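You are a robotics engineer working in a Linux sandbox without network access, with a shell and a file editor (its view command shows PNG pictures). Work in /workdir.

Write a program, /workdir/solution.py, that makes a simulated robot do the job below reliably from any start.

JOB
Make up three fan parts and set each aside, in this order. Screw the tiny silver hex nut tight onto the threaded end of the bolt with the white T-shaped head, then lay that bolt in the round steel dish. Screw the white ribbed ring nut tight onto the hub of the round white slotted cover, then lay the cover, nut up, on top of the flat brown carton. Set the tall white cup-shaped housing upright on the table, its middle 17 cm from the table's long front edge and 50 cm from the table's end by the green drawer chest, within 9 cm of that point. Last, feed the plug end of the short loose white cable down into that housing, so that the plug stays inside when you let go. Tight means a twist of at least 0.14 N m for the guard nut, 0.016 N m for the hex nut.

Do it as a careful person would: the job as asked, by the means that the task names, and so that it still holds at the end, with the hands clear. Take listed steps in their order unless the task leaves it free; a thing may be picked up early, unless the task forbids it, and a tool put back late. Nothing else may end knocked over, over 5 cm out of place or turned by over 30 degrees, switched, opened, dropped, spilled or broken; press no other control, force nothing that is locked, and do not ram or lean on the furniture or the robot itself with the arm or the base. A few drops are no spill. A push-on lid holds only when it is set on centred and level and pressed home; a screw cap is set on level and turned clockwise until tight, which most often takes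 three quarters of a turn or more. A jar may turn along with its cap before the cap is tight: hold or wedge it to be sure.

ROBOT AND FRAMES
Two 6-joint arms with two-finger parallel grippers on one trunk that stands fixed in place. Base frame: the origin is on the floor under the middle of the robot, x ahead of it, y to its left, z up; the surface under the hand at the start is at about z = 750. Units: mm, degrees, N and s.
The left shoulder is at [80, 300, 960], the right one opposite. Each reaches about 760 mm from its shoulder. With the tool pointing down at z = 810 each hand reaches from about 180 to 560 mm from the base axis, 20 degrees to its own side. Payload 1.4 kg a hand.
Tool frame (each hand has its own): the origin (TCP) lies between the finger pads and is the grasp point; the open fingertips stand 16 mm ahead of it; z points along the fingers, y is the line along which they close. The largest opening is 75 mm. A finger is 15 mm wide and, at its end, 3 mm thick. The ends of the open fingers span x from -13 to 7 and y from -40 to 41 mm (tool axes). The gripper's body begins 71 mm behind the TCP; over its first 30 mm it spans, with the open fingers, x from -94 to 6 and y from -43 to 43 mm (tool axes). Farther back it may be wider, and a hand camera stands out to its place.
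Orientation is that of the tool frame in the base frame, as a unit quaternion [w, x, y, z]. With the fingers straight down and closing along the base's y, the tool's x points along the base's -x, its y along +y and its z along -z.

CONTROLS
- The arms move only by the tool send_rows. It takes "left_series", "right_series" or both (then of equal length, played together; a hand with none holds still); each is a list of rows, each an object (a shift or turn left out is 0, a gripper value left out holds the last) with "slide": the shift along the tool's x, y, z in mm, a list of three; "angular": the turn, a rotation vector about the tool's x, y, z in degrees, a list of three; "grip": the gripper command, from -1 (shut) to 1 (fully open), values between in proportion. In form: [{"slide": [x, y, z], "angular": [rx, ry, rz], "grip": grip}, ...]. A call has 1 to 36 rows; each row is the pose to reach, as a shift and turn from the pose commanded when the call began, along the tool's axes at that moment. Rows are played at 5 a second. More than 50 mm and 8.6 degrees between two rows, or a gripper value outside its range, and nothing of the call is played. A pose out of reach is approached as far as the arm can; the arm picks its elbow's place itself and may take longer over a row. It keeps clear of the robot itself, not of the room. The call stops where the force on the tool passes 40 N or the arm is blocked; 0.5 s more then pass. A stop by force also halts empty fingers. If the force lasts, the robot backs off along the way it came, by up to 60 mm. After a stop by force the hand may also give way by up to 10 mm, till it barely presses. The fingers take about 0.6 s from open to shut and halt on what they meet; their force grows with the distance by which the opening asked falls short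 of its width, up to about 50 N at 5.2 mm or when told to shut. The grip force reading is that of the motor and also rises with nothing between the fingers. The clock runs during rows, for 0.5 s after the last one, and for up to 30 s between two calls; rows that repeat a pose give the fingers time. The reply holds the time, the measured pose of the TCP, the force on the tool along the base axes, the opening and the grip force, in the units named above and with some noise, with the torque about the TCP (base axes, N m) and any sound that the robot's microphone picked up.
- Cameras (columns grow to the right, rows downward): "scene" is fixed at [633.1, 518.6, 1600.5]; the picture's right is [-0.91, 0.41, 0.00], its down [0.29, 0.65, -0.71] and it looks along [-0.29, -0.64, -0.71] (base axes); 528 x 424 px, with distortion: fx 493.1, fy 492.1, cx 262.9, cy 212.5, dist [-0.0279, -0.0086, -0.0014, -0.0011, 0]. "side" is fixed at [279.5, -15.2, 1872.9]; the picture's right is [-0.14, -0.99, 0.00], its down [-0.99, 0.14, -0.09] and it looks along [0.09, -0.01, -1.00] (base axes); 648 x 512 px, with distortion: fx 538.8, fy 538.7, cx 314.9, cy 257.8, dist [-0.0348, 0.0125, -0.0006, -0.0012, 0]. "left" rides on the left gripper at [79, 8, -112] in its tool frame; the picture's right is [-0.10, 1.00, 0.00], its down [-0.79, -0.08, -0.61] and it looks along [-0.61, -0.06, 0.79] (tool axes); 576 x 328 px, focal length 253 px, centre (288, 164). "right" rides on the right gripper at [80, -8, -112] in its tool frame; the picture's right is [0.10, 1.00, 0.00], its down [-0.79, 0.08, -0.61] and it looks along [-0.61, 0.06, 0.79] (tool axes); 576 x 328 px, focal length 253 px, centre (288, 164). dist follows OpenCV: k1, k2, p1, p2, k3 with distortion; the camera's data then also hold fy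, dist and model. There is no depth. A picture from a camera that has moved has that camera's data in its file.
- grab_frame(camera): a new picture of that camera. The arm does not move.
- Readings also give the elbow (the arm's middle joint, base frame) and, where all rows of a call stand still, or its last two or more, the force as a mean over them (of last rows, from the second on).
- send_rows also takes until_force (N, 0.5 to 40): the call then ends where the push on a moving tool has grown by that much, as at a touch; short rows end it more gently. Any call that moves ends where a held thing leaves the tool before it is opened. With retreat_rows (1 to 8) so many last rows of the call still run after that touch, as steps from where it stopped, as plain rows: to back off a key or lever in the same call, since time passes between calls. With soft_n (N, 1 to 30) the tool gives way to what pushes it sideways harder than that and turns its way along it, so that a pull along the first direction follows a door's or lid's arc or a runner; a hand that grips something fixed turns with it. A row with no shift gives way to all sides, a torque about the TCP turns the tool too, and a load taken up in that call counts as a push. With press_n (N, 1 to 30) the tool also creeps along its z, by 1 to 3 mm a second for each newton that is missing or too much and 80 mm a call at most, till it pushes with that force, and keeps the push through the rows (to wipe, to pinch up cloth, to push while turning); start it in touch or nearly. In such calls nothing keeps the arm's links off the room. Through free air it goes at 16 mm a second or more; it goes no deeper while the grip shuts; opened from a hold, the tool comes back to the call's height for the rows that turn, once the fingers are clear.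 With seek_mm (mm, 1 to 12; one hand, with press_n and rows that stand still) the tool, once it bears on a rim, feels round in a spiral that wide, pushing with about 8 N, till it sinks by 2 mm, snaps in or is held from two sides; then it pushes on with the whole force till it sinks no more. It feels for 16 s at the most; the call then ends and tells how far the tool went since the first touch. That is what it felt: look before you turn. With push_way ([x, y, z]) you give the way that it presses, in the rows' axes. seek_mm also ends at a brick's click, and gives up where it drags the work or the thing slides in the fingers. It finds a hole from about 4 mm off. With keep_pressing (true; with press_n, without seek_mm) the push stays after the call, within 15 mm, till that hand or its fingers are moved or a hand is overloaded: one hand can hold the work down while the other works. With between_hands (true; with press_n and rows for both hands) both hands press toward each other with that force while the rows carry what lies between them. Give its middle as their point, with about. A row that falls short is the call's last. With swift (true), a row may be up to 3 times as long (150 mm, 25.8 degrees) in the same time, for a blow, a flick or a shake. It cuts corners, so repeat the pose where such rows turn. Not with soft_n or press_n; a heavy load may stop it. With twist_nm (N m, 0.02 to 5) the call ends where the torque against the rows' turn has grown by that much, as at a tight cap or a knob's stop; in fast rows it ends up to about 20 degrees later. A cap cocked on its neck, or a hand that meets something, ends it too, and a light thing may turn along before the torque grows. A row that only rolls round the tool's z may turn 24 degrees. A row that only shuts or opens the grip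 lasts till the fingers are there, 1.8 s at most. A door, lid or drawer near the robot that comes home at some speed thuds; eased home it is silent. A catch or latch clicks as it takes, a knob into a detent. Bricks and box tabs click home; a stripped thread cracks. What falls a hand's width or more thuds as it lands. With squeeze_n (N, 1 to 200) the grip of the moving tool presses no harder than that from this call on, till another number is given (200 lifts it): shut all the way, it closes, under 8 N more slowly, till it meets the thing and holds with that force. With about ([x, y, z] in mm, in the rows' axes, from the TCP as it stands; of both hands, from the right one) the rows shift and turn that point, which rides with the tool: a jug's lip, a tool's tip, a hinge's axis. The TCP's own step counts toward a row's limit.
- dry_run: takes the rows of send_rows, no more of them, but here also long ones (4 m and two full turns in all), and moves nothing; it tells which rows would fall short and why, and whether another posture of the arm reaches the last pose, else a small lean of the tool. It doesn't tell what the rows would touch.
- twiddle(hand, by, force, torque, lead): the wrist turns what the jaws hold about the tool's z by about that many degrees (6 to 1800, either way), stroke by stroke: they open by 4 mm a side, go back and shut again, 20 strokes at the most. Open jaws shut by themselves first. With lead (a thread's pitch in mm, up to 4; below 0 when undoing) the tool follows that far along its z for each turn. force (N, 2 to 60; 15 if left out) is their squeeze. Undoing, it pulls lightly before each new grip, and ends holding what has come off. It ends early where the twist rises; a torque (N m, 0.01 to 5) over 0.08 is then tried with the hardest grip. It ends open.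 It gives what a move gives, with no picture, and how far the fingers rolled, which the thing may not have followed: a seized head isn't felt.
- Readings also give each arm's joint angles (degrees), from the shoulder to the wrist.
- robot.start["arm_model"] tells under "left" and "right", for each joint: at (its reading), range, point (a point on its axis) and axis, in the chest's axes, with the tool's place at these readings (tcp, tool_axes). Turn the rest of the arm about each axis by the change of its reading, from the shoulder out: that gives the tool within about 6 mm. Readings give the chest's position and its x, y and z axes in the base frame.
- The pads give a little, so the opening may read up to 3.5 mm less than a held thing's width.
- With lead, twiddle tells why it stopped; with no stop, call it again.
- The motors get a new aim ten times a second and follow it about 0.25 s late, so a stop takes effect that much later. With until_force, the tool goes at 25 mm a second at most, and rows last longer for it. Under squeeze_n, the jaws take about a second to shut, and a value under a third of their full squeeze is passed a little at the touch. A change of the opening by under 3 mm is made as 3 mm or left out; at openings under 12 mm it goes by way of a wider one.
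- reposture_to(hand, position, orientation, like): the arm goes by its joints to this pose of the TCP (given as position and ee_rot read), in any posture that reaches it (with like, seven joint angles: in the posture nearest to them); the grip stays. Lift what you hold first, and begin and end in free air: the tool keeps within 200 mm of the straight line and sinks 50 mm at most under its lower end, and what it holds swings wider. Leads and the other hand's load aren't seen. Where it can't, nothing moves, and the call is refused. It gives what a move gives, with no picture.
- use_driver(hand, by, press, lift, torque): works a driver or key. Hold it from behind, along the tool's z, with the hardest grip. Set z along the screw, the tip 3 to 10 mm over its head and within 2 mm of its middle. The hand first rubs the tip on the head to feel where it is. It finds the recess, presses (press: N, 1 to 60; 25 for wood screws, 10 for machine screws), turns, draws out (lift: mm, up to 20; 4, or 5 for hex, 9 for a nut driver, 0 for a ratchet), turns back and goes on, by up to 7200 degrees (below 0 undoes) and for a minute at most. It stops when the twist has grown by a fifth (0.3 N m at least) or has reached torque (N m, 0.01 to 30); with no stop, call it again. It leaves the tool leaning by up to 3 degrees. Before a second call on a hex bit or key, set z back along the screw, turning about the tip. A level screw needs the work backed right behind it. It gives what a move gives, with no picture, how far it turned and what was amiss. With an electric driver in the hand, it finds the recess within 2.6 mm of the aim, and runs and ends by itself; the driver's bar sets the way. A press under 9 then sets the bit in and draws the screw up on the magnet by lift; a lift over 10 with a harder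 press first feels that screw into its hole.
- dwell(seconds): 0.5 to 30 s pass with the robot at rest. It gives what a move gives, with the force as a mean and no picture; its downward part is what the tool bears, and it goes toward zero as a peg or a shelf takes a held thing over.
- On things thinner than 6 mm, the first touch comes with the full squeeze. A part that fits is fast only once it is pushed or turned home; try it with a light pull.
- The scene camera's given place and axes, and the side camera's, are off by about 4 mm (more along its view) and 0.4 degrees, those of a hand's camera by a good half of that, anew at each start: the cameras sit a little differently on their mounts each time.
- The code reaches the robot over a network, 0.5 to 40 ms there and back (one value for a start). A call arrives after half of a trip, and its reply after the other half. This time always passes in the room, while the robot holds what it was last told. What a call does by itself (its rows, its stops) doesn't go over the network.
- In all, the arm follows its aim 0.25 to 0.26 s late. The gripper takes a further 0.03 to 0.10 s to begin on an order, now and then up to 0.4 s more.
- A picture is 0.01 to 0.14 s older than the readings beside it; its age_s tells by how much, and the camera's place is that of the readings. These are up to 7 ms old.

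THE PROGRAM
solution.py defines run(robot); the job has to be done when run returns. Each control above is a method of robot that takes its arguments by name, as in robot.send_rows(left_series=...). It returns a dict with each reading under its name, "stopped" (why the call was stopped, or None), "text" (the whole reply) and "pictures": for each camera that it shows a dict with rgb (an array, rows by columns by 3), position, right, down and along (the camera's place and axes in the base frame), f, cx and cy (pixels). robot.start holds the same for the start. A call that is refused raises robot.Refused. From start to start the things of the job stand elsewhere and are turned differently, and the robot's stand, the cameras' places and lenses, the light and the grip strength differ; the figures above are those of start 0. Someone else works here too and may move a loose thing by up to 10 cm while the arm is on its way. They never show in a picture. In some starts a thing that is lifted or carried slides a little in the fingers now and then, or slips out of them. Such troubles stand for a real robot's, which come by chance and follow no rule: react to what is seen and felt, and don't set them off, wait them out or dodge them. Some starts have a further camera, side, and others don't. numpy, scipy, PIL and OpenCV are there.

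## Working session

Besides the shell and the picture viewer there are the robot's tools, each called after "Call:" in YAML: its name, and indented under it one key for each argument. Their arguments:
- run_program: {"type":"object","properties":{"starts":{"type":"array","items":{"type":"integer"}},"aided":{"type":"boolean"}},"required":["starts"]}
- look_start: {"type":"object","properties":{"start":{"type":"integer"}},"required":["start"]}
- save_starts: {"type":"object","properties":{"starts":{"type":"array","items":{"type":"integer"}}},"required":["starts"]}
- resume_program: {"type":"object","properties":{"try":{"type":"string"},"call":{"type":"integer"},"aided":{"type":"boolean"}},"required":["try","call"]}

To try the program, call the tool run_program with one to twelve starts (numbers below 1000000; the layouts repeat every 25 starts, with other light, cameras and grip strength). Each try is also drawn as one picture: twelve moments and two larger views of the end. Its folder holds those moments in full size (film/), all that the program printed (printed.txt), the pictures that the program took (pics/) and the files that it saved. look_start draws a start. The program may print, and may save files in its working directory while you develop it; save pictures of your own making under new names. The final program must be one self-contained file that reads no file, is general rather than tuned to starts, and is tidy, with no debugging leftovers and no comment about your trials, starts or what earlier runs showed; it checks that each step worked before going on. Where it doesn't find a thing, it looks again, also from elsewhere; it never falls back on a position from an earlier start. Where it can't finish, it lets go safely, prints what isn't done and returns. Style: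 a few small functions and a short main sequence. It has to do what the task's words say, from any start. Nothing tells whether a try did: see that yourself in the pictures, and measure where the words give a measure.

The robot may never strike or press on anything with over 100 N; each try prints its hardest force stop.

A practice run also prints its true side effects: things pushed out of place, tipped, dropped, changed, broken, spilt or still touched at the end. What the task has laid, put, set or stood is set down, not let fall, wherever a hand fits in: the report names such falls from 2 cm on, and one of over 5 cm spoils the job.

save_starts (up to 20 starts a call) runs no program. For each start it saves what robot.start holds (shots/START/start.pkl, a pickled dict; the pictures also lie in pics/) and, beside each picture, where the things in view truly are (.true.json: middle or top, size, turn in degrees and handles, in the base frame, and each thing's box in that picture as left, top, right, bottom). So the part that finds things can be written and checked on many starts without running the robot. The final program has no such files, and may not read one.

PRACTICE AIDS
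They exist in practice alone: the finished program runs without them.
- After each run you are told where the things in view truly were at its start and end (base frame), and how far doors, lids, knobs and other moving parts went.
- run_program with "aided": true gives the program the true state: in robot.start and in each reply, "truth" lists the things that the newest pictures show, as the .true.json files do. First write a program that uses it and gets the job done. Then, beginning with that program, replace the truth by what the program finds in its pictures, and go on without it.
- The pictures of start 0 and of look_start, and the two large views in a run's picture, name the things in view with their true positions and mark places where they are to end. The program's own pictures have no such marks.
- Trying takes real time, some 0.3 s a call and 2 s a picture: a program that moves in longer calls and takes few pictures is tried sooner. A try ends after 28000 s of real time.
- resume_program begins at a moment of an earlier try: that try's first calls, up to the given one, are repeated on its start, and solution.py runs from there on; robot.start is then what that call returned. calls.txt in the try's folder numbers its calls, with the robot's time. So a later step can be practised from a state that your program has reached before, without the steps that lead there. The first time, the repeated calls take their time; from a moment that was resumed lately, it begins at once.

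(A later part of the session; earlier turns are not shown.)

```bash
cd /workdir/dev; ls -la; wc -l core.py see.py move.py job.py; cat core.py
```

```text
total 111176
drwxr-xr-x 2 agent agent     4096 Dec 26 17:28 .
drwxr-xr-x 8 agent agent     4096 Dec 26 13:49 ..
-rw-r--r-- 1 agent agent     1183 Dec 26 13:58 an1.py
-rw-r--r-- 1 agent agent     4382 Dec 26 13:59 an2.py
-rw-r--r-- 1 agent agent      747 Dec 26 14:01 an3.py
-rw-r--r-- 1 agent agent     3046 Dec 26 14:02 an4.py
-rw-r--r-- 1 agent agent      977 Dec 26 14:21 an5.py
-rw-r--r-- 1 agent agent   777998 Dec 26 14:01 anch.pkl
-rw-r--r-- 1 agent agent     1169 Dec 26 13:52 arm2.py
-rw-r--r-- 1 agent agent 25849819 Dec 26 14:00 ba_004_start0.pkl
-rw-r--r-- 1 agent agent 25813964 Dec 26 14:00 ba_004_start2.pkl
-rw-r--r-- 1 agent agent 25985469 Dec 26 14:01 ba_004_start5.pkl
-rw-r--r-- 1 agent agent     1897 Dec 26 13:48 base0.py
-rw-r--r-- 1 agent agent      333 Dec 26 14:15 build.py
-rw-r--r-- 1 agent agent  2187360 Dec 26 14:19 cal_007_start0.pkl
-rw-r--r-- 1 agent agent  2187360 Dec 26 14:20 cal_007_start19.pkl
-rw-r--r-- 1 agent agent  2187360 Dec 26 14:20 cal_007_start3.pkl
-rw-r--r-- 1 agent agent  2187360 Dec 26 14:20 cal_007_start34.pkl
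-rw-r--r-- 1 agent agent  2187360 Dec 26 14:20 cal_007_start6.pkl
-rw-r--r-- 1 agent agent  2187360 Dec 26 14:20 cal_007_start7.pkl
-rw-r--r-- 1 agent agent  2187941 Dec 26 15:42 cal_021_start0.pkl
-rw-r--r-- 1 agent agent  2187941 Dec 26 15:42 cal_021_start10.pkl
-rw-r--r-- 1 agent agent  2187941 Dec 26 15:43 cal_021_start23.pkl
-rw-r--r-- 1 agent agent  2187941 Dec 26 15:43 cal_021_start5.pkl
-rw-r--r-- 1 agent agent  2187636 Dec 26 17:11 cal_023_start12.pkl
-rw-r--r-- 1 agent agent  2187636 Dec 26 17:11 cal_023_start2.pkl
-rw-r--r-- 1 agent agent  2187636 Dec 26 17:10 cal_024_start0.pkl
-rw-r--r-- 1 agent agent  2187636 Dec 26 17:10 cal_024_start5.pkl
-rw-r--r-- 1 agent agent  2187636 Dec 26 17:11 cal_024_start7.pkl
-rw-r--r-- 1 agent agent  2187636 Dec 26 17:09 cal_024_start9.pkl
-rw-r--r-- 1 agent agent      599 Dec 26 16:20 calls.py
-rw-r--r-- 1 agent agent      734 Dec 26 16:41 calls2.py
-rw-r--r-- 1 agent agent    23989 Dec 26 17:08 core.py
-rw-r--r-- 1 agent agent    19754 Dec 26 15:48 core_old.py
-rw-r--r-- 1 agent agent     1103 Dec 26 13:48 e1.py
-rw-r--r-- 1 agent agent     1090 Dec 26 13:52 e2.py
-rw-r--r-- 1 agent agent     1677 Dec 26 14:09 e3.py
-rw-r--r-- 1 agent agent     1657 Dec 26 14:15 e4.py
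-rw-r--r-- 1 agent agent      733 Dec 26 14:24 e5.py
-rw-r--r-- 1 agent agent     2448 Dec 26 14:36 e6.py
-rw-r--r-- 1 agent agent      820 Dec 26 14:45 e7.py
-rw-r--r-- 1 agent agent     3455 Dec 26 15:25 e8.py
-rw-r--r-- 1 agent agent     3355 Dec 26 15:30 e9.py
-rw-r--r-- 1 agent agent      316 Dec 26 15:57 fake.py
-rw-r--r-- 1 agent agent    20243 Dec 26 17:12 job.py
-rw-r--r-- 1 agent agent     1236 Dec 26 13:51 kin.py
-rw-r--r-- 1 agent agent     4302 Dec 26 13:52 lib.py
-rw-r--r-- 1 agent agent      922 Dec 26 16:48 lint.py
-rw-r--r-- 1 agent agent      376 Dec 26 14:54 lr.sh
-rw-r--r-- 1 agent agent    13819 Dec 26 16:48 move.py
-rw-r--r-- 1 agent agent     1321 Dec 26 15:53 off.py
-rw-r--r-- 1 agent agent     1224 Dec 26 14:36 pics.py
-rw-r--r-- 1 agent agent      875 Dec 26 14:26 plot.py
-rw-r--r-- 1 agent agent     8918 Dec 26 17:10 see.py
-rw-r--r-- 1 agent agent     3503 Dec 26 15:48 see_old.py
-rw-r--r-- 1 agent agent     1515 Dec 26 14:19 t1.py
-rw-r--r-- 1 agent agent     2524 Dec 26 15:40 t10.py
-rw-r--r-- 1 agent agent      816 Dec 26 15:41 t11.py
-rw-r--r-- 1 agent agent      295 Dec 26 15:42 t12.py
-rw-r--r-- 1 agent agent      386 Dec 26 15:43 t13.py
-rw-r--r-- 1 agent agent      683 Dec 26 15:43 t14.py
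-rw-r--r-- 1 agent agent      802 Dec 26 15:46 t15.py
-rw-r--r-- 1 agent agent      768 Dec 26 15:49 t16.py
-rw-r--r-- 1 agent agent     1674 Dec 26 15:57 t17.py
-rw-r--r-- 1 agent agent      475 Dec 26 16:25 t18.py
-rw-r--r-- 1 agent agent      430 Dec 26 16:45 t19.py
-rw-r--r-- 1 agent agent      441 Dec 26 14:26 t2.py
-rw-r--r-- 1 agent agent      414 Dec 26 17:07 t20.py
-rw-r--r-- 1 agent agent      762 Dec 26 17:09 t21.py
-rw-r--r-- 1 agent agent      492 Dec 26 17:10 t22.py
-rw-r--r-- 1 agent agent     1013 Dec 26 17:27 t23.py
-rw-r--r-- 1 agent agent     1282 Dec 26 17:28 t24.py
-rw-r--r-- 1 agent agent      450 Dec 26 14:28 t3.py
-rw-r--r-- 1 agent agent      721 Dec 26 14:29 t4.py
-rw-r--r-- 1 agent agent      815 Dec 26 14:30 t5.py
-rw-r--r-- 1 agent agent      946 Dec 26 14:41 t6.py
-rw-r--r-- 1 agent agent     1407 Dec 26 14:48 t7.py
-rw-r--r-- 1 agent agent      573 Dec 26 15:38 t8.py
-rw-r--r-- 1 agent agent      606 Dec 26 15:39 t9.py
-rw-r--r-- 1 agent agent     2173 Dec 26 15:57 wrap.py
-rw-r--r-- 1 agent agent     1382 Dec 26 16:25 x1.py
-rw-r--r-- 1 agent agent      825 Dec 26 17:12 x2.py
-rw-r--r-- 1 agent agent      831 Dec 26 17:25 x3.py
  498 core.py
  176 see.py
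  292 move.py
  445 job.py
 1411 total
from collections import namedtuple
from itertools import combinations, islice, product

import cv2
import numpy as np
from scipy.optimize import least_squares
from scipy.spatial.transform import Rotation

TABLE = 750.0
UP = np.array([0.0, 0.0, 1.0])
JOINTS = [0, 1, 3, 4, 5, 6]


class Trouble(Exception):
    """A step did not work out."""


class Unreachable(Trouble):
    """No arm gets there."""


# ---------------------------------------------------------------- poses

def turn(degrees):
    return cv2.Rodrigues(np.radians(np.asarray(degrees, float)))[0]


def turn_vector(matrix):
    return Rotation.from_matrix(matrix).as_rotvec(degrees=True)


def pose(position=(0, 0, 0), axes=np.eye(3)):
    matrix = np.eye(4)
    matrix[:3, :3], matrix[:3, 3] = axes, position
    return matrix


def small_pose(six):
    return pose(six[:3], turn(six[3:]))


def apply(frame, points):
    return np.asarray(points, float) @ frame[:3, :3].T + frame[:3, 3]


def gap(goal, now):
    """Shift (mm) and turn (degrees) from one pose to another, in base axes."""
    return np.r_[goal[:3, 3] - now[:3, 3], turn_vector(goal[:3, :3] @ now[:3, :3].T)]


def shifted(frame, by):
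    return pose(by) @ frame


def heading(degrees):
    return np.array([np.cos(np.radians(degrees)), np.sin(np.radians(degrees)), 0.0])


def bearing(vector):
    return np.degrees(np.arctan2(vector[1], vector[0]))


def wrapped(degrees, period=360):
    return (degrees + period / 2) % period - period / 2


def downward(yaw, ahead=0.0, aside=0.0):
    """Tool axes with the camera looking along yaw and the fingers leaning ahead and to the left."""
    return turn([0, 0, yaw]) @ turn([aside, -ahead, 0]) @ np.diag([-1.0, 1.0, -1.0])


inverse, norm = np.linalg.inv, np.linalg.norm


# ---------------------------------------------------------------- arms

class Arm:
    """One arm: its kinematics as read, their measured errors, and its moves (in true poses)."""

    # joint zeros, joint sag, base shift and tilt, tool shift and tilt
    ERROR_SPREAD = np.array([1, 1.5, 2, 4, 3, 4, .01, 1, 1, 2, 2, 1, 15, 15, 10, .4, .4, .01, 4, 4, 4, .4, .4, .01])
    USUAL_ERRORS = np.r_[np.zeros(6), 0, -.3, -.2, -1.7, -2.2, -.3, 0, 0, -5, 0, 0, 0, -1.7, .3, -1.9, 0, 0, 0]
    MARGIN = np.array([[6, -6], [6, -6], [34, -6], [6, -6], [6, -6], [4, -4]])  # to the joints' limits and a straight elbow
    WIGGLE = np.array([1, 1, -1, 1, 1, 1.0])
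    # spheres (x, y, z, radius; tool axes) round the gripper's body and camera, and round its fingers
    BODY = np.array([[-22, 0, -100, 42], [-62, 0, -100, 42], [-44, 0, -160, 46], [79, 0, -112, 28], [35, 0, -130, 30.0]])
    FINGERS = np.array([[0, 25, 0, 17], [0, -25, 0, 17], [-20, 0, -42, 40.0]])

    def __init__(self, bench, name):
        robot = self.robot = bench.robot
        self.bench, self.name, self.side = bench, name, 1 if name == "left" else -1
        model, chest = robot.start["arm_model"][name], np.array(robot.start["chest position"])
        self.zero, self.limits, self.axes = (np.array(model[key])[JOINTS] for key in ("at", "range", "axis"))
        self.axes /= norm(self.axes, axis=1, keepdims=True)
        self.points = np.array(model["point"])[JOINTS] + chest
        self.home = pose(model["tcp"] + chest, Rotation.from_matrix(np.transpose(model["tool_axes"])).as_matrix())
        self.errors, self.fixes, self.load, self.adrift = self.USUAL_ERRORS, [], None, False
        self.note(robot.start)
        self.aim = self.reading
        self.given_mount = inverse(self.reading) @ camera_pose(robot.start["pictures"][name])
        self.mount = self.given_mount

    def chain(self, angles):
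        """The tool's pose, and each joint's axis and a point on it."""
        frame, axes, points = np.eye(4), [], []
        for axis, point, angle in zip(self.axes, self.points, angles - self.zero):
            axes.append(frame[:3, :3] @ axis)
            points.append(apply(frame, point))
            spin = turn(axis * angle)
            frame = frame @ pose(point - spin @ point, spin)
        return frame @ self.home, np.array(axes), np.array(points)

    def true_pose(self, angles, errors=None):
        zeros, sag, base, tool = np.split(self.errors if errors is None else errors, 4)
        frame, axes, points = self.chain(angles)
        lever = np.cross(axes, apply(frame, [-35, 0, -120]) - points)[:, 2] / 300
        foot = pose(self.points[0])
        return foot @ small_pose(base) @ inverse(foot) @ self.chain(angles + zeros + sag * lever)[0] @ small_pose(tool)

    def outward(self, place):
        return bearing(place[:3, 3] - self.points[0])

    def solve(self, goal, seed=None, margin=1.0, as_read=False):
        """Joint angles for a pose, or None where it is out of reach."""
        angles = np.array([self.outward(goal), 40, 90, 30, 90, 0] if seed is None else seed)
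        weights = np.array([1, 1, 1, 4, 4, 4.0])
        for _ in range(18):
            frame, axes, points = self.chain(angles)
            miss = gap(goal, frame if as_read else self.true_pose(angles)) * weights
            if abs(miss).max() < 0.03:
                return angles
            rates = np.c_[np.radians(np.cross(axes, frame[:3, 3] - points)), axes].T * weights[:, None]
            step = np.linalg.solve(rates.T @ rates + 0.02 * np.eye(6), rates.T @ miss)
            angles = np.clip(angles + step * min(1, 25 / abs(step).max()), *(self.limits + margin * self.MARGIN).T)
        return None

    def note(self, reply):
        w, x, y, z = reply[self.name + "_ee_rot"]
        self.reading = pose(reply[self.name + "_position"], Rotation.from_quat([x, y, z, w]).as_matrix())
        self.angles = np.array(reply[self.name + "_joint angles"])[JOINTS]
        self.angles = self.angles_at(self.reading)
        self.opening, self.force, self.moment = (np.array(reply[self.name + key]) for key in ("_grip_width", "_ft_force", "_moment"))
        self.reply = reply  #DEV

    def angles_at(self, reading):
        angles = self.solve(reading, self.angles, margin=-0.5, as_read=True)
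        return self.angles if angles is None else angles

    @property
    def tool(self):
        return self.true_pose(self.angles)

    @property
    def aimed(self):
        return self.true_pose(self.angles_at(self.aim))

    @property
    def other(self):
        return self.bench.right if self is self.bench.left else self.bench.left

    def play(self, postures, openings=None, **options):
        """Send the joints through these postures, one a row."""
        for first in range(0, len(postures), 36):
            aims = [self.chain(angles)[0] for angles in postures[first:first + 36]]
            steps = [inverse(self.aim) @ aim for aim in aims]
            rows = [{"slide": s[:3, 3].tolist(), "angular": turn_vector(s[:3, :3]).tolist()} for s in steps]
            if openings is not None:
                for row, opening in zip(rows, np.broadcast_to(openings, len(postures))[first:]):
                    row["grip"] = float(np.clip(opening / 37.5 - 1, -1, 1))
            reply = self.robot.send_rows(**{self.name + "_series": rows}, **options)
            for arm in self.bench.arms:
                arm.note(reply)
                if reply["stopped"]:
                    arm.aim, arm.adrift = arm.reading, True
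            if reply["stopped"]:
                raise Trouble(reply["stopped"])
            self.aim = aims[-1]

    def between(self, start, end, pace=40.0):
        """Postures along a joint move, each within a row's reach of the one before."""
        count = 1
        while True:
            postures = np.linspace(start, end, count + 1)
            frames = [self.chain(angles)[0] for angles in postures]
            steps = np.array([gap(a, b) for a, b in zip(frames, frames[1:])])
            excess = max(norm(steps[:, :3], axis=1).max() / pace, norm(steps[:, 3:], axis=1).max() / 8)
            if excess <= 1:
                return list(postures[1:])
            count = max(count + 1, int(count * excess))

    def reach(self, goal, seed=None):
        angles = self.solve(goal, seed, margin=0.35)
        if angles is None:
            raise Trouble(f"the {self.name} arm can't reach {goal[:3, 3].round()}")
        return angles

    def line(self, goal, pace=30.0, about=(0, 0, 0)):
        """Postures that take a point of the tool along a straight line, from the present aim to the goal."""
        postures, offset = [self.angles_at(self.aim)], pose(about)
        start = self.true_pose(postures[0]) @ offset
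        way = gap(goal @ offset, start)
        count = int(max(norm(way[:3]) / pace, norm(way[3:]) / 6)) + 1
        for part in np.arange(1, count + 1) / count:
            frame = pose(start[:3, 3] + part * way[:3], turn(part * way[3:]) @ start[:3, :3])
            postures.append(self.reach(frame @ inverse(offset), postures[-1]))
        return postures[1:]

    def trace(self, frames):
        postures = [self.angles_at(self.aim)]
        for frame in frames:
            postures.append(self.reach(frame, postures[-1]))
        return postures[1:]

    def glide(self, goal, pace=30.0, opening=None, **options):
        postures = self.line(goal, pace)
        self.play(postures + postures[-1:] * 2, opening, **options)

    def grip(self, opening, **options):
        self.play([self.angles_at(self.aim)] * 5, opening, **options)

    def settle(self, goal, tolerance=1.5, tries=4):
        """Come to rest at a pose nearby. Returns how far off the tool is."""
        angles = self.reach(goal)
        for _ in range(tries):
            self.play(self.between(self.angles_at(self.aim), angles, 15) + self.wiggle(angles))
            miss = norm(gap(goal, self.tool)[:3])
            if miss < tolerance:
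                break
        return miss

    def wiggle(self, angles, size=1.2, rows=12):
        """A fading to and fro about a posture, which leaves the joints' friction at rest in its middle."""
        return [angles + self.WIGGLE * size * (1 - k / rows) * (-1) ** k for k in range(rows + 1)]

    def spheres(self, angles, whole=True):
        """Spheres that stand for the arm; if whole, also for its fingers and what they hold."""
        hand = np.vstack([self.BODY, self.FINGERS, *([self.load.bulk] if self.load else [])]) if whole else self.BODY
        forearm = np.linspace(*self.chain(angles)[2][2:4], 5)
        return np.vstack([np.c_[apply(self.true_pose(angles), hand[:, :3]), hand[:, 3]], np.c_[forearm, [42] * 5]])

    def clearance(self, angles, whole=True):
        spheres = self.spheres(angles, whole)
        return (self.bench.room(spheres[:, :3]) - spheres[:, 3]).min()

    def travel(self, goal, opening=None):
        """Go to a pose by the joints, with the arm raised on the way as far as it takes to clear everything."""
        start, end = self.angles_at(self.aim), self.reach(goal)
        others = self.other.spheres(self.other.angles)
        def room(angles):
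            own = self.spheres(angles)[:, None]
            return min(self.clearance(angles), (norm(own[..., :3] - others[:, :3], axis=2) - own[..., 3] - others[:, 3]).min())
        enough, routes = min(30, room(start) - 3, room(end) - 3), []
        for rise, fall in ((0, 0), (8, 8), (16, 0), (0, 16), (16, 16), (26, 26), (38, 38)):
            stations = [start, start - [0, rise, 0, 0, 0, 0], end - [0, fall, 0, 0, 0, 0], end]
            route = [angles for a, b in zip(stations, stations[1:]) for angles in self.between(a, b)]
            routes.append((min(map(room, route)), route))
            if routes[-1][0] > enough:
                break
        least, route = max(routes, key=lambda entry: entry[0])
        if least < enough: log('tight route', self.name, least, enough)  #DEV
        self.play(route + [end] * 2, opening)
        if self.adrift:
            self.anchor()

    def anchor(self):
        """After a stop the robot's commanded pose is not known; set it anew."""
        x, y, z, w = Rotation.from_matrix(self.aim[:3, :3]).as_quat()
        self.note(self.robot.reposture_to(hand=self.name, position=self.aim[:3, 3].tolist(), orientation=[w, x, y, z],
                                          like=np.insert(self.angles, 2, 0).tolist()))
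        self.adrift = False

    def fit_errors(self):
        """Fit the errors to the camera poses that were measured, trusting the newest most."""
        def misfit(errors):
            misses = np.array([gap(seen, self.true_pose(angles, errors) @ self.mount) for angles, seen in self.fixes])
            misses[-1] *= 4
            return np.r_[(misses / SLACK).ravel(), (errors - self.USUAL_ERRORS) / self.ERROR_SPREAD]
        self.errors = least_squares(misfit, self.errors, x_scale=self.ERROR_SPREAD, max_nfev=4).x


# ---------------------------------------------------------------- pictures

def camera_pose(picture):
    axes = np.transpose([picture["right"], picture["down"], picture["along"]])
    return pose(picture["position"], Rotation.from_matrix(axes).as_matrix())


def picture_layers(rgb, clear):
    """Maps of a picture in which one sort of thing stands out."""
    shade, palest = np.log(rgb.mean(2, dtype=np.float32) + 10), np.float32(rgb.min(2))
    colour = np.log(cv2.GaussianBlur(np.float32(rgb), (0, 0), 0.7) + 10)
    white = np.clip((palest / np.percentile(palest[clear], 30) - 1) / 2, 0, 1)
    ridges = cv2.dilate(cv2.morphologyEx(shade, cv2.MORPH_TOPHAT, np.ones((5, 5))), np.ones((2, 2)))
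    holes = cv2.GaussianBlur(cv2.morphologyEx(shade, cv2.MORPH_BLACKHAT, np.ones((9, 9))), (0, 0), 2)
    layers = {"shade": shade, "white": white, "ridges": np.minimum(ridges / 0.35, 1),
              "slots": np.minimum(holes / 0.2, 1) * cv2.GaussianBlur(white, (0, 0), 3),
              "brown": np.clip(colour @ [1.5, 0, -1.5], 0, 1), "green": colour @ [-0.75, 1, -0.25]}
    return {name: np.float32(layer) for name, layer in layers.items()}


class View:
    """A picture of a hand camera, with the best known pose of that camera."""

    # corners of a finger in tool axes, y counted from its gripping face
    FINGER = np.array([[7, 0, 16], [7, 3, 16], [-3, 0, 16], [7, 21, -45], [7, 25, -62], [7, 0, -62], [-50, 0, -35.0]])

    def __init__(self, arm):
        picture = arm.robot.grab_frame(camera=arm.name)["pictures"][arm.name]
        self.arm, self.rgb = arm, np.asarray(picture["rgb"], np.uint8)[:240]
        self.focal, self.centre = picture["f"], np.array([picture["cx"], picture["cy"]]) - 0.5
        self.angles = arm.angles_at(camera_pose(picture) @ inverse(arm.given_mount))
        self.camera = arm.true_pose(self.angles) @ arm.mount
        self.clear = np.ones(self.rgb.shape[:2], np.uint8)
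        fingers = [(self.FINGER + [0, arm.opening / 2, 0]) * [1, side, 1] for side in (1, -1)]
        for corners in fingers + ([arm.load.bulk[:, :3]] if arm.load and arm.load.kind is not HOUSING else []):
            outline = cv2.convexHull(np.int32(np.clip(self.pixels(corners, arm.mount), -999, 999).round()))
            cv2.fillConvexPoly(self.clear, outline, 0)
            cv2.polylines(self.clear, [outline], True, 0, 5)
        self.layers = picture_layers(self.rgb, self.clear > 0)

    def pixels(self, points, camera=None):
        local = apply(inverse(self.camera if camera is None else camera), points)
        return self.centre + self.focal * local[..., :2] / np.maximum(local[..., 2:], 1e-3)

    def rays(self, pixels):
        """Directions of pixels in the camera's axes."""
        flat = (np.asarray(pixels) - self.centre) / self.focal
        return np.concatenate([flat, np.ones_like(flat[..., :1])], -1)

    def sample(self, points, layer, steepness=0.5):
        """What a layer of the picture shows at a grid of points, and which of them it shows well."""
        places = np.float32(np.clip(self.pixels(points), -99, 9999))
        values = cv2.remap(self.layers[layer], places, None, cv2.INTER_LINEAR)
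        offsets = self.camera[:3, 3] - points
        steep = offsets[..., 2] > steepness * norm(offsets, axis=-1)
        on_table = points[..., 0] > self.arm.bench.front + 3
        return values, (cv2.remap(self.clear, places, None, cv2.INTER_NEAREST) > 0) & steep & on_table


def meet_level(cameras, rays, height=TABLE):
    """Where rays (in camera axes) meet a level plane."""
    rays = np.einsum("...ij,...j->...i", cameras[..., :3, :3], rays)
    return cameras[..., :3, 3] + rays * (height - cameras[..., 2:3, 3]) / rays[..., 2:]


def level_grid(centre, half, step, height=TABLE):
    """Points of a level raster: columns run along x, rows along y."""
    xs, ys = (np.arange(-h, h + step / 2, step) + c for c, h in zip(centre, np.broadcast_to(half, 2)))
    return np.stack(np.broadcast_arrays(xs, ys[:, None], height), -1)


def on_grid(grid, cells):
    """The points at (column, row) cells of a raster."""
    cells = np.asarray(cells, float)
    return grid[0, 0] + cells[..., :1] * (grid[0, 1] - grid[0, 0]) + cells[..., 1:] * (grid[1, 0] - grid[0, 0])


def peak(scores):
    """The best score, and its (column, row) to a fraction of a cell."""
    _, best, _, (x, y) = cv2.minMaxLoc(scores)
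    if not (0 < x < scores.shape[1] - 1 and 0 < y < scores.shape[0] - 1):
        return best, np.array([x, y], float)
    before, after = scores[[y, y - 1], [x - 1, x]], scores[[y, y + 1], [x + 1, x]]
    return best, [x, y] + (after - before) / (2 * (2 * best - before - after) + 1e-9)


# ---------------------------------------------------------------- calibration on the table's grain

GRAIN_GRID = level_grid((500, -50), (340, 500), 1.25)


def grain(view):
    """The fine mottling of the bare table seen from above, and where it is seen."""
    shade, seen = view.sample(GRAIN_GRID, "shade")
    if seen.sum() < 500:
        return np.zeros_like(shade), np.zeros_like(seen)
    bright = seen & (shade > np.percentile(shade[seen], 35) + 0.5)
    seen &= cv2.dilate(np.uint8(bright), np.ones((9, 9))) == 0
    weight = np.float32(seen)
    fine, coarse = (cv2.GaussianBlur(shade * weight, (0, 0), s) / (cv2.GaussianBlur(weight, (0, 0), s) + 1e-4) for s in (1.1, 5))
    return np.clip(fine - coarse, -0.06, 0.06) * weight, seen


def match_grain(first, second, search, half=18, spacing=26):
    """Points of the table that show the same grain in two top views."""
    cover = [cv2.blur(np.float32(seen), (2 * half + 1,) * 2) for _, seen in (first, second)]
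    pairs = []
    for y, x in np.argwhere(((cover[0] > 0.8) & (cover[1] > 0.6))[::spacing, ::spacing]) * spacing:
        if min(x, y) < half or y + half >= len(cover[0]) or x + half >= len(cover[0].T):
            continue
        left, top = max(0, x - half - search), max(0, y - half - search)
        area = second[0][top:y + half + search + 1, left:x + half + search + 1]
        patch = first[0][y - half:y + half + 1, x - half:x + half + 1]
        score, cell = peak(cv2.matchTemplate(area, patch, cv2.TM_CCOEFF_NORMED))
        if score > 0.45:
            pairs.append([(x, y), cell + (left + half, top + half)])
    pairs = np.float32(pairs).reshape(-1, 2, 2)
    agree = np.zeros(len(pairs), bool)
    if len(pairs) >= 6:
        fit, votes = cv2.estimateAffine2D(pairs[:, 0].copy(), pairs[:, 1].copy(), ransacReprojThreshold=1 + search / 20)
        if fit is not None and votes.sum() >= 6 and abs(fit[:, :2] - np.eye(2)).max() < 0.3:
            agree = votes.ravel() > 0
    return on_grid(GRAIN_GRID, pairs[agree, 0]), on_grid(GRAIN_GRID, pairs[agree, 1])


def robust_fit(misfit, start, data, scale, rounds=8):
    """Least squares in which the first `data` misfits count less the farther they are beyond `scale`."""
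    values = np.array(start, float)
    for count in range(rounds):
        misses = misfit(values)
        if count % 4 == 0:
            rates = np.transpose([misfit(values + step) - misses for step in np.eye(len(values)) * 1e-3]) / 1e-3
        weights = np.ones(len(misses))
        weights[:data] = 1 / (1 + (misses[:data] / max(scale, 3 * np.median(abs(misses[:data])))) ** 2)
        values -= np.linalg.solve(rates.T * weights @ rates, rates.T @ (weights * misses))
    return values


SLACK = np.array([0.7, 0.7, 0.7, 0.15, 0.15, 0.15])


def shared_points(views, search):
    """For each point of the table that two views share: the numbers of both views, and its ray in each."""
    grains, owners, rays = [grain(view) for view in views], [], []
    for pair in combinations(range(len(views)), 2):
        points = match_grain(grains[pair[0]], grains[pair[1]], search, spacing=36)
        owners += [pair] * len(points[0])
        rays += zip(*(views[k].rays(views[k].pixels(p)) for k, p in zip(pair, points)))
    if len(owners) < 100:
        raise Trouble("the table shows too little grain to calibrate on")
    return np.transpose(owners), np.swapaxes(rays, 0, 1)


def calibrate(arms, views):
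    """Find the arms' errors that make all views agree on the table's grain. Returns a map of that grain."""
    def cameras(values):
        errors = dict(zip(arms, Arm.USUAL_ERRORS + values[:48].reshape(2, -1) * Arm.ERROR_SPREAD))
        return np.array([view.arm.true_pose(view.angles, errors[view.arm]) @ view.arm.mount @ small_pose(slack * SLACK)
                         for view, slack in zip(views, values[48:].reshape(-1, 6))])

    def misfit(values):
        points = meet_level(cameras(values)[owners], rays)
        return np.r_[(points[0] - points[1])[:, :2].ravel() / 0.5, values]

    values = np.zeros(48 + 6 * len(views))
    for search in (45, 10, 4):
        owners, rays = shared_points(views, search)
        values = robust_fit(misfit, values, 2 * owners.shape[1], 1.0)
        for view, camera in zip(views, cameras(values)):
            view.camera = camera
    for arm, errors in zip(arms, values[:48].reshape(2, -1)):
        arm.errors = Arm.USUAL_ERRORS + errors * Arm.ERROR_SPREAD
        arm.fixes = [(view.angles, view.camera) for view in views if view.arm is arm]
    shades, seen = map(sum, zip(*map(grain, views)))
    return np.float32(shades / np.maximum(seen, 1)), seen > 0


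def located_view(arm):
    """A new picture; the table's grain in it corrects its camera pose and the errors of the arm."""
    view = View(arm)
    for search in (8, 3):
        seen, known = match_grain(grain(view), arm.bench.grain, search, half=14, spacing=14)
        if len(seen) < 12:
            log('not located')  #DEV
            return view
        rays, start = view.rays(view.pixels(seen)), view.camera
        def misfit(six):
            return np.r_[(meet_level(start @ small_pose(six), rays) - known)[:, :2].ravel() / 0.4, six / SLACK / 3]
        view.camera = start @ small_pose(robust_fit(misfit, np.zeros(6), 2 * len(seen), 1.0))
    log('located', len(seen), gap(view.camera, arm.true_pose(view.angles) @ arm.mount))  #DEV
    arm.fixes.append((view.angles, view.camera))
    arm.fit_errors()
    return view


def fingertip(view, corner):
    """The pixel of a dark finger's tip against a bright background."""
    expected = view.pixels(corner, view.arm.mount)
    patch = cv2.resize(cv2.getRectSubPix(np.exp(view.layers["shade"]), (24, 24), tuple(expected)), None, fx=8, fy=8, interpolation=cv2.INTER_CUBIC)
    dark, bright = np.percentile(patch, [3, 90])
    rows, columns = np.nonzero(patch < (dark + bright) / 2)
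    return expected + (np.array([columns[rows < rows.min() + 12].mean(), rows.min()]) + 0.5) / 8 - 12


def sight_fingers(arm):
    """Find where the camera truly sits on the hand, from the fingertips seen against the wall."""
    corners, pixels = [], []
    for opening in (75, 50, 25):
        arm.grip(opening)
        view = View(arm)
        for side in (1, -1):
            corners.append([6.5, side * (arm.opening / 2 + 1.75), 16])
            pixels.append(fingertip(view, corners[-1]))
    def misfit(shift):
        return np.r_[(view.pixels(corners, pose(shift) @ arm.given_mount) - pixels).ravel() / 0.5, shift / 2.5]
    shift = robust_fit(misfit, np.zeros(3), 12, 2.0)
    arm.mount = pose(shift) @ arm.given_mount
    arm.grip(75)
```

```bash
cd /workdir/dev; cat see.py
```

```text
# ---------------------------------------------------------------- finding things

def band(value, low, high):
    return (low < value) & (value < high)


def bolt_shape(x, y, radius, angle):
    head = (abs(y) < 16.5) & band(x + 0.15 * abs(y), -4.5, 7.5)
    return np.maximum(head, 0.6 * ((abs(y) < 2.7) & band(x, 0, 37)))


def hex_nut_shape(x, y, radius, angle):
    return 0.8 * ((radius > 2.6) & (radius * np.cos(np.radians((angle + 30) % 60 - 30)) < 5))


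def ring_nut_shape(x, y, radius, angle):
    ribs = band(radius, 13.5, 23.5) & (radius * abs(np.sin(np.radians((angle + 22.5) % 45 - 22.5))) < 1.2)
    return np.maximum(band(radius, 13.5, 18) | ribs, 0.5 * band(radius, 13.5, 23))


def cover_shape(x, y, radius, angle):
    return band(radius, 22, 47) + 0.6 * band(radius, 47, 58) + 0.5 * (radius <= 22)


def dish_shape(x, y, radius, angle):
    return 0.5 * (radius < 59) + 0.15 * band(radius, 55, 59)


def housing_shape(x, y, radius, angle):
    return 0.7 * (abs(np.where(abs(angle) < 25, x - 63.5, radius - 58)) < 2)


def carton_shape(x, y, radius, angle):
    return 0.5 * ((abs(x) < 135) & (abs(y) < 75))


def plug_shape(x, y, radius, angle):
    return (abs(y) < np.interp(x, [-19, -18, -11, -10, 10, 16], [-1, 4, 4, 5.5, 5.5, 2])) * np.where(x < -10, 0.6, 1)


def nut_face_shape(x, y, radius, angle):
    return 0.5 * band(radius, 3.0, 4.5)


# A shape is drawn in the level plane at `height`, `half` a side wide, and repeats every `period` degrees.
# A thing's bulk is a box with rounded corners: half length, half width, radius, top.
Kind = namedtuple("Kind", "name shape layer height half step period least bulk")
BOLT = Kind("bolt", bolt_shape, "white", 761, 42, 1.0, 360, 0.55, (0, 0, 20, 762))
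HEX_NUT = Kind("hex nut", hex_nut_shape, "white", 754.7, 12, 0.8, 60, 0.65, (0, 0, 6, 755))
RING_NUT = Kind("ring nut", ring_nut_shape, "white", 763.5, 32, 1.0, 45, 0.6, (0, 0, 25, 764))
COVER = Kind("cover", cover_shape, "slots", 762, 75, 1.5, 1, 0.62, (0, 0, 70, 782))
DISH = Kind("dish", dish_shape, "white", 768, 72, 2.0, 1, 0.6, (0, 0, 59, 770))
HOUSING = Kind("housing", housing_shape, "ridges", 898, 72, 1.5, 360, 0.3, (0, 0, 66, 912))
CARTON = Kind("carton", carton_shape, "brown", 800, 160, 4.0, 180, 0.6, (135, 75, 0, 800))
PLUG = Kind("plug", plug_shape, "white", 754, 30, 1.0, 360, 0.87, (0, 0, 20, 756))
NUT_FACE = Kind("hex nut's face", nut_face_shape, "shade", 755, 5.5, 0.25, 1, 0.2, None)

WORK_AREA = (490, -60), (330, 500)


def top_view(views, grid, layer):
    """What most of the views show at the points of a raster, and which points any of them shows."""
    image, shown = np.zeros((2, *grid.shape[:2]), np.float32)
    for top in range(0, len(grid), 64):
        rows = slice(top, top + 64)
        samples = [view.sample(grid[rows], layer, 0.3 if grid[0, 0, 2] > 790 else 0.45) for view in views]
        counts = np.sum([seen for _, seen in samples], 0)
        ordered = np.sort([np.where(seen, values, np.inf) for values, seen in samples], 0)
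        middle = np.take_along_axis(ordered, np.maximum(counts - 1, 0)[None] // 2, 0)[0]
        image[rows], shown[rows] = np.where(counts > 0, middle, 0), counts > 0
    return image, shown


def template(kind, yaw, step):
    cells = np.ceil(kind.half / step)
    fine = (np.arange(6 * cells + 3) - 3 * cells - 1) * step / 3
    x, y, _ = np.moveaxis(np.dstack([*np.meshgrid(fine, fine), np.zeros((len(fine),) * 2)]) @ turn([0, 0, yaw]), 2, 0)
    shade = np.float32(kind.shape(x, y, np.hypot(x, y), np.degrees(np.arctan2(y, x))))
    return cv2.GaussianBlur(shade, (0, 0), np.clip(2.1 / step, 1.5, 5))[1::3, 1::3].copy()


def best_match(kind, views, centre, half, step, yaws):
    """Score, yaw and place of the best likeness to a shape, counting only what the views show."""
    grid = level_grid(centre[:2], np.add(half, kind.half), step, kind.height)
    image, seen = top_view(views, grid, kind.layer)
    def sums(values, pattern):
        return cv2.matchTemplate(values, pattern, cv2.TM_CCORR)
    window = np.ones_like(template(kind, 0, step))
    count = np.maximum(sums(seen, window), 1)
    mean = sums(image, window) / count
    spread = np.maximum(sums(image ** 2, window) - count * mean ** 2, 1e-4 * window.size)
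    matches = []
    for yaw in yaws:
        pattern = template(kind, yaw, step)
        total, energy = sums(seen, pattern), sums(seen, pattern ** 2)
        common, own = sums(image, pattern) - mean * total, np.maximum(energy - total ** 2 / count, 1e-2)
        shown = np.minimum(count / window.size + 0.2, energy / (pattern ** 2).sum())
        score, cell = peak(common / np.sqrt(own * spread) * np.clip(common / own / 0.3, 0, 1) * np.minimum(shown / 0.7, 1))
        matches.append((score, yaw, on_grid(grid, cell + len(pattern) // 2)))
    return max(matches, key=lambda match: match[0])


def find(kind, views, centre=WORK_AREA[0], half=WORK_AREA[1]):
    """The pose of a thing that lies in this part of the table, or None."""
    _, yaw, place = best_match(kind, views, centre, half, kind.step, np.arange(0, kind.period, 10))
    yaws = yaw + np.arange(-9, 10, 1.5) if kind.period > 1 else [0]
    score, yaw, place = best_match(kind, views, place, 4 * kind.step, kind.step / 2, yaws)
    log(kind.name, place, yaw, round(score, 2))  #DEV
    return pose(place, turn([0, 0, yaw])) if score > kind.least else None


def table_corner(views):
    """The x of the table's front edge and the y of its end by the drawer chest."""
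    def edge(grid, layer, sign, limit):
        image, seen = top_view(views, grid, layer)
        rise = np.clip(sign * (image[:, 3:] - image[:, :-3]), -limit, limit) * seen[:, 3:] * seen[:, :-3]
        return on_grid(grid, [np.convolve(rise.mean(0), [1, 2, 1], "same").argmax() + 1.5, 0])
    front = edge(level_grid((280, -50), (170, 350), 2), "white", -1, 0.3)[0]
    end = edge(level_grid((front + 160, 490), (140, 170), 2).swapaxes(0, 1).copy(), "green", 1, 0.04)[1]
    return front, end


def follow_cable(views, plug, front):
    """Points of the cable, 5 mm apart, from the plug to its other end or to the table's edge."""
    grid = level_grid(plug[:2, 3], 230, 1, TABLE + 2)
    image = cv2.GaussianBlur(top_view(views, grid, "white")[0], (0, 0), 1)
    def shade(points):
        return cv2.remap(image, np.float32(points - grid[0, 0])[None, :, :2].copy(), None, cv2.INTER_LINEAR).mean()
    def strength(start, way):
        points, aside = start + np.outer([2, 4, 6, 8, 10], heading(way)), 5 * heading(way + 90)
        return shade(points) - (shade(points + aside) + shade(points - aside)) / 2
    points, way = [apply(plug, [15, 0, -2])], bearing(plug[:3, 0])
    while len(points) < 40 and points[-1][0] > front + 12:
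        best, way = max((strength(points[-1], way + bend), way + bend) for bend in range(-24, 25, 3))
        if best < 0.12:
            break
        points.append(points[-1] + 5 * heading(way))
    return np.array(points)


def contrast_in_dish(view, dish):
    """How much the brightness varies on the dish's floor: an empty floor is even."""
    grid = level_grid(dish[:2, 3], 32, 1, TABLE + 5)
    shade = view.sample(grid, "shade")[0][norm(grid[..., :2] - dish[:2, 3], axis=2) < 30]
    return np.ptp(np.percentile(shade, [1, 99]))


def shank_pixels(view, ends):
    """Where a picture shows the two ends of the bolt's shank, which stands out by its greenish sheen."""
    expected = view.pixels(ends)
    corner = np.int32(expected.mean(0)) - 50
    green = cv2.getRectSubPix(view.layers["green"], (101, 101), (corner + 50.0).tolist())
    pixels = np.dstack(np.mgrid[:101, :101][::-1]) + corner
    radii = 2.75 * view.focal / norm(ends - view.camera[:3, 3], axis=1)
    def rod(four):
        a, b = four.reshape(2, 2)
        part = np.clip((pixels - a) @ (b - a) / norm(b - a) ** 2, 0, 1)
        outside = norm(pixels - a - part[..., None] * (b - a), axis=-1) - np.interp(part, [0, 1], radii)
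        return np.float32(np.clip(0.5 - outside / 2.5, 0, 1))
    score, cell = peak(cv2.matchTemplate(green, rod(expected)[28:-28, 36:-36], cv2.TM_CCOEFF_NORMED))
    if score < 0.5:
        raise Trouble("the bolt's shank is not to be seen")
    start = (expected + cell - (36, 28)).ravel()
    near = cv2.dilate(rod(start), np.ones((9, 9))) > 0
    def misfit(four):
        shade = rod(four)[near]
        return np.polyval(np.polyfit(shade, green[near], 1), shade) - green[near]
    return least_squares(misfit, start, diff_step=1e-4).x.reshape(2, 2)


def crossing(views, pixels, weights):
    """The point nearest to the rays of these pixels."""
    rays = np.array([view.camera[:3, :3] @ view.rays(pixel) for view, pixel in zip(views, pixels)])
    rays /= norm(rays, axis=1, keepdims=True)
    across = (np.eye(3) - rays[:, :, None] * rays[:, None]) * np.reshape(weights, (-1, 1, 1))
    return np.linalg.solve(across.sum(0), np.einsum("nij,nj->i", across, [view.camera[:3, 3] for view in views]))
```

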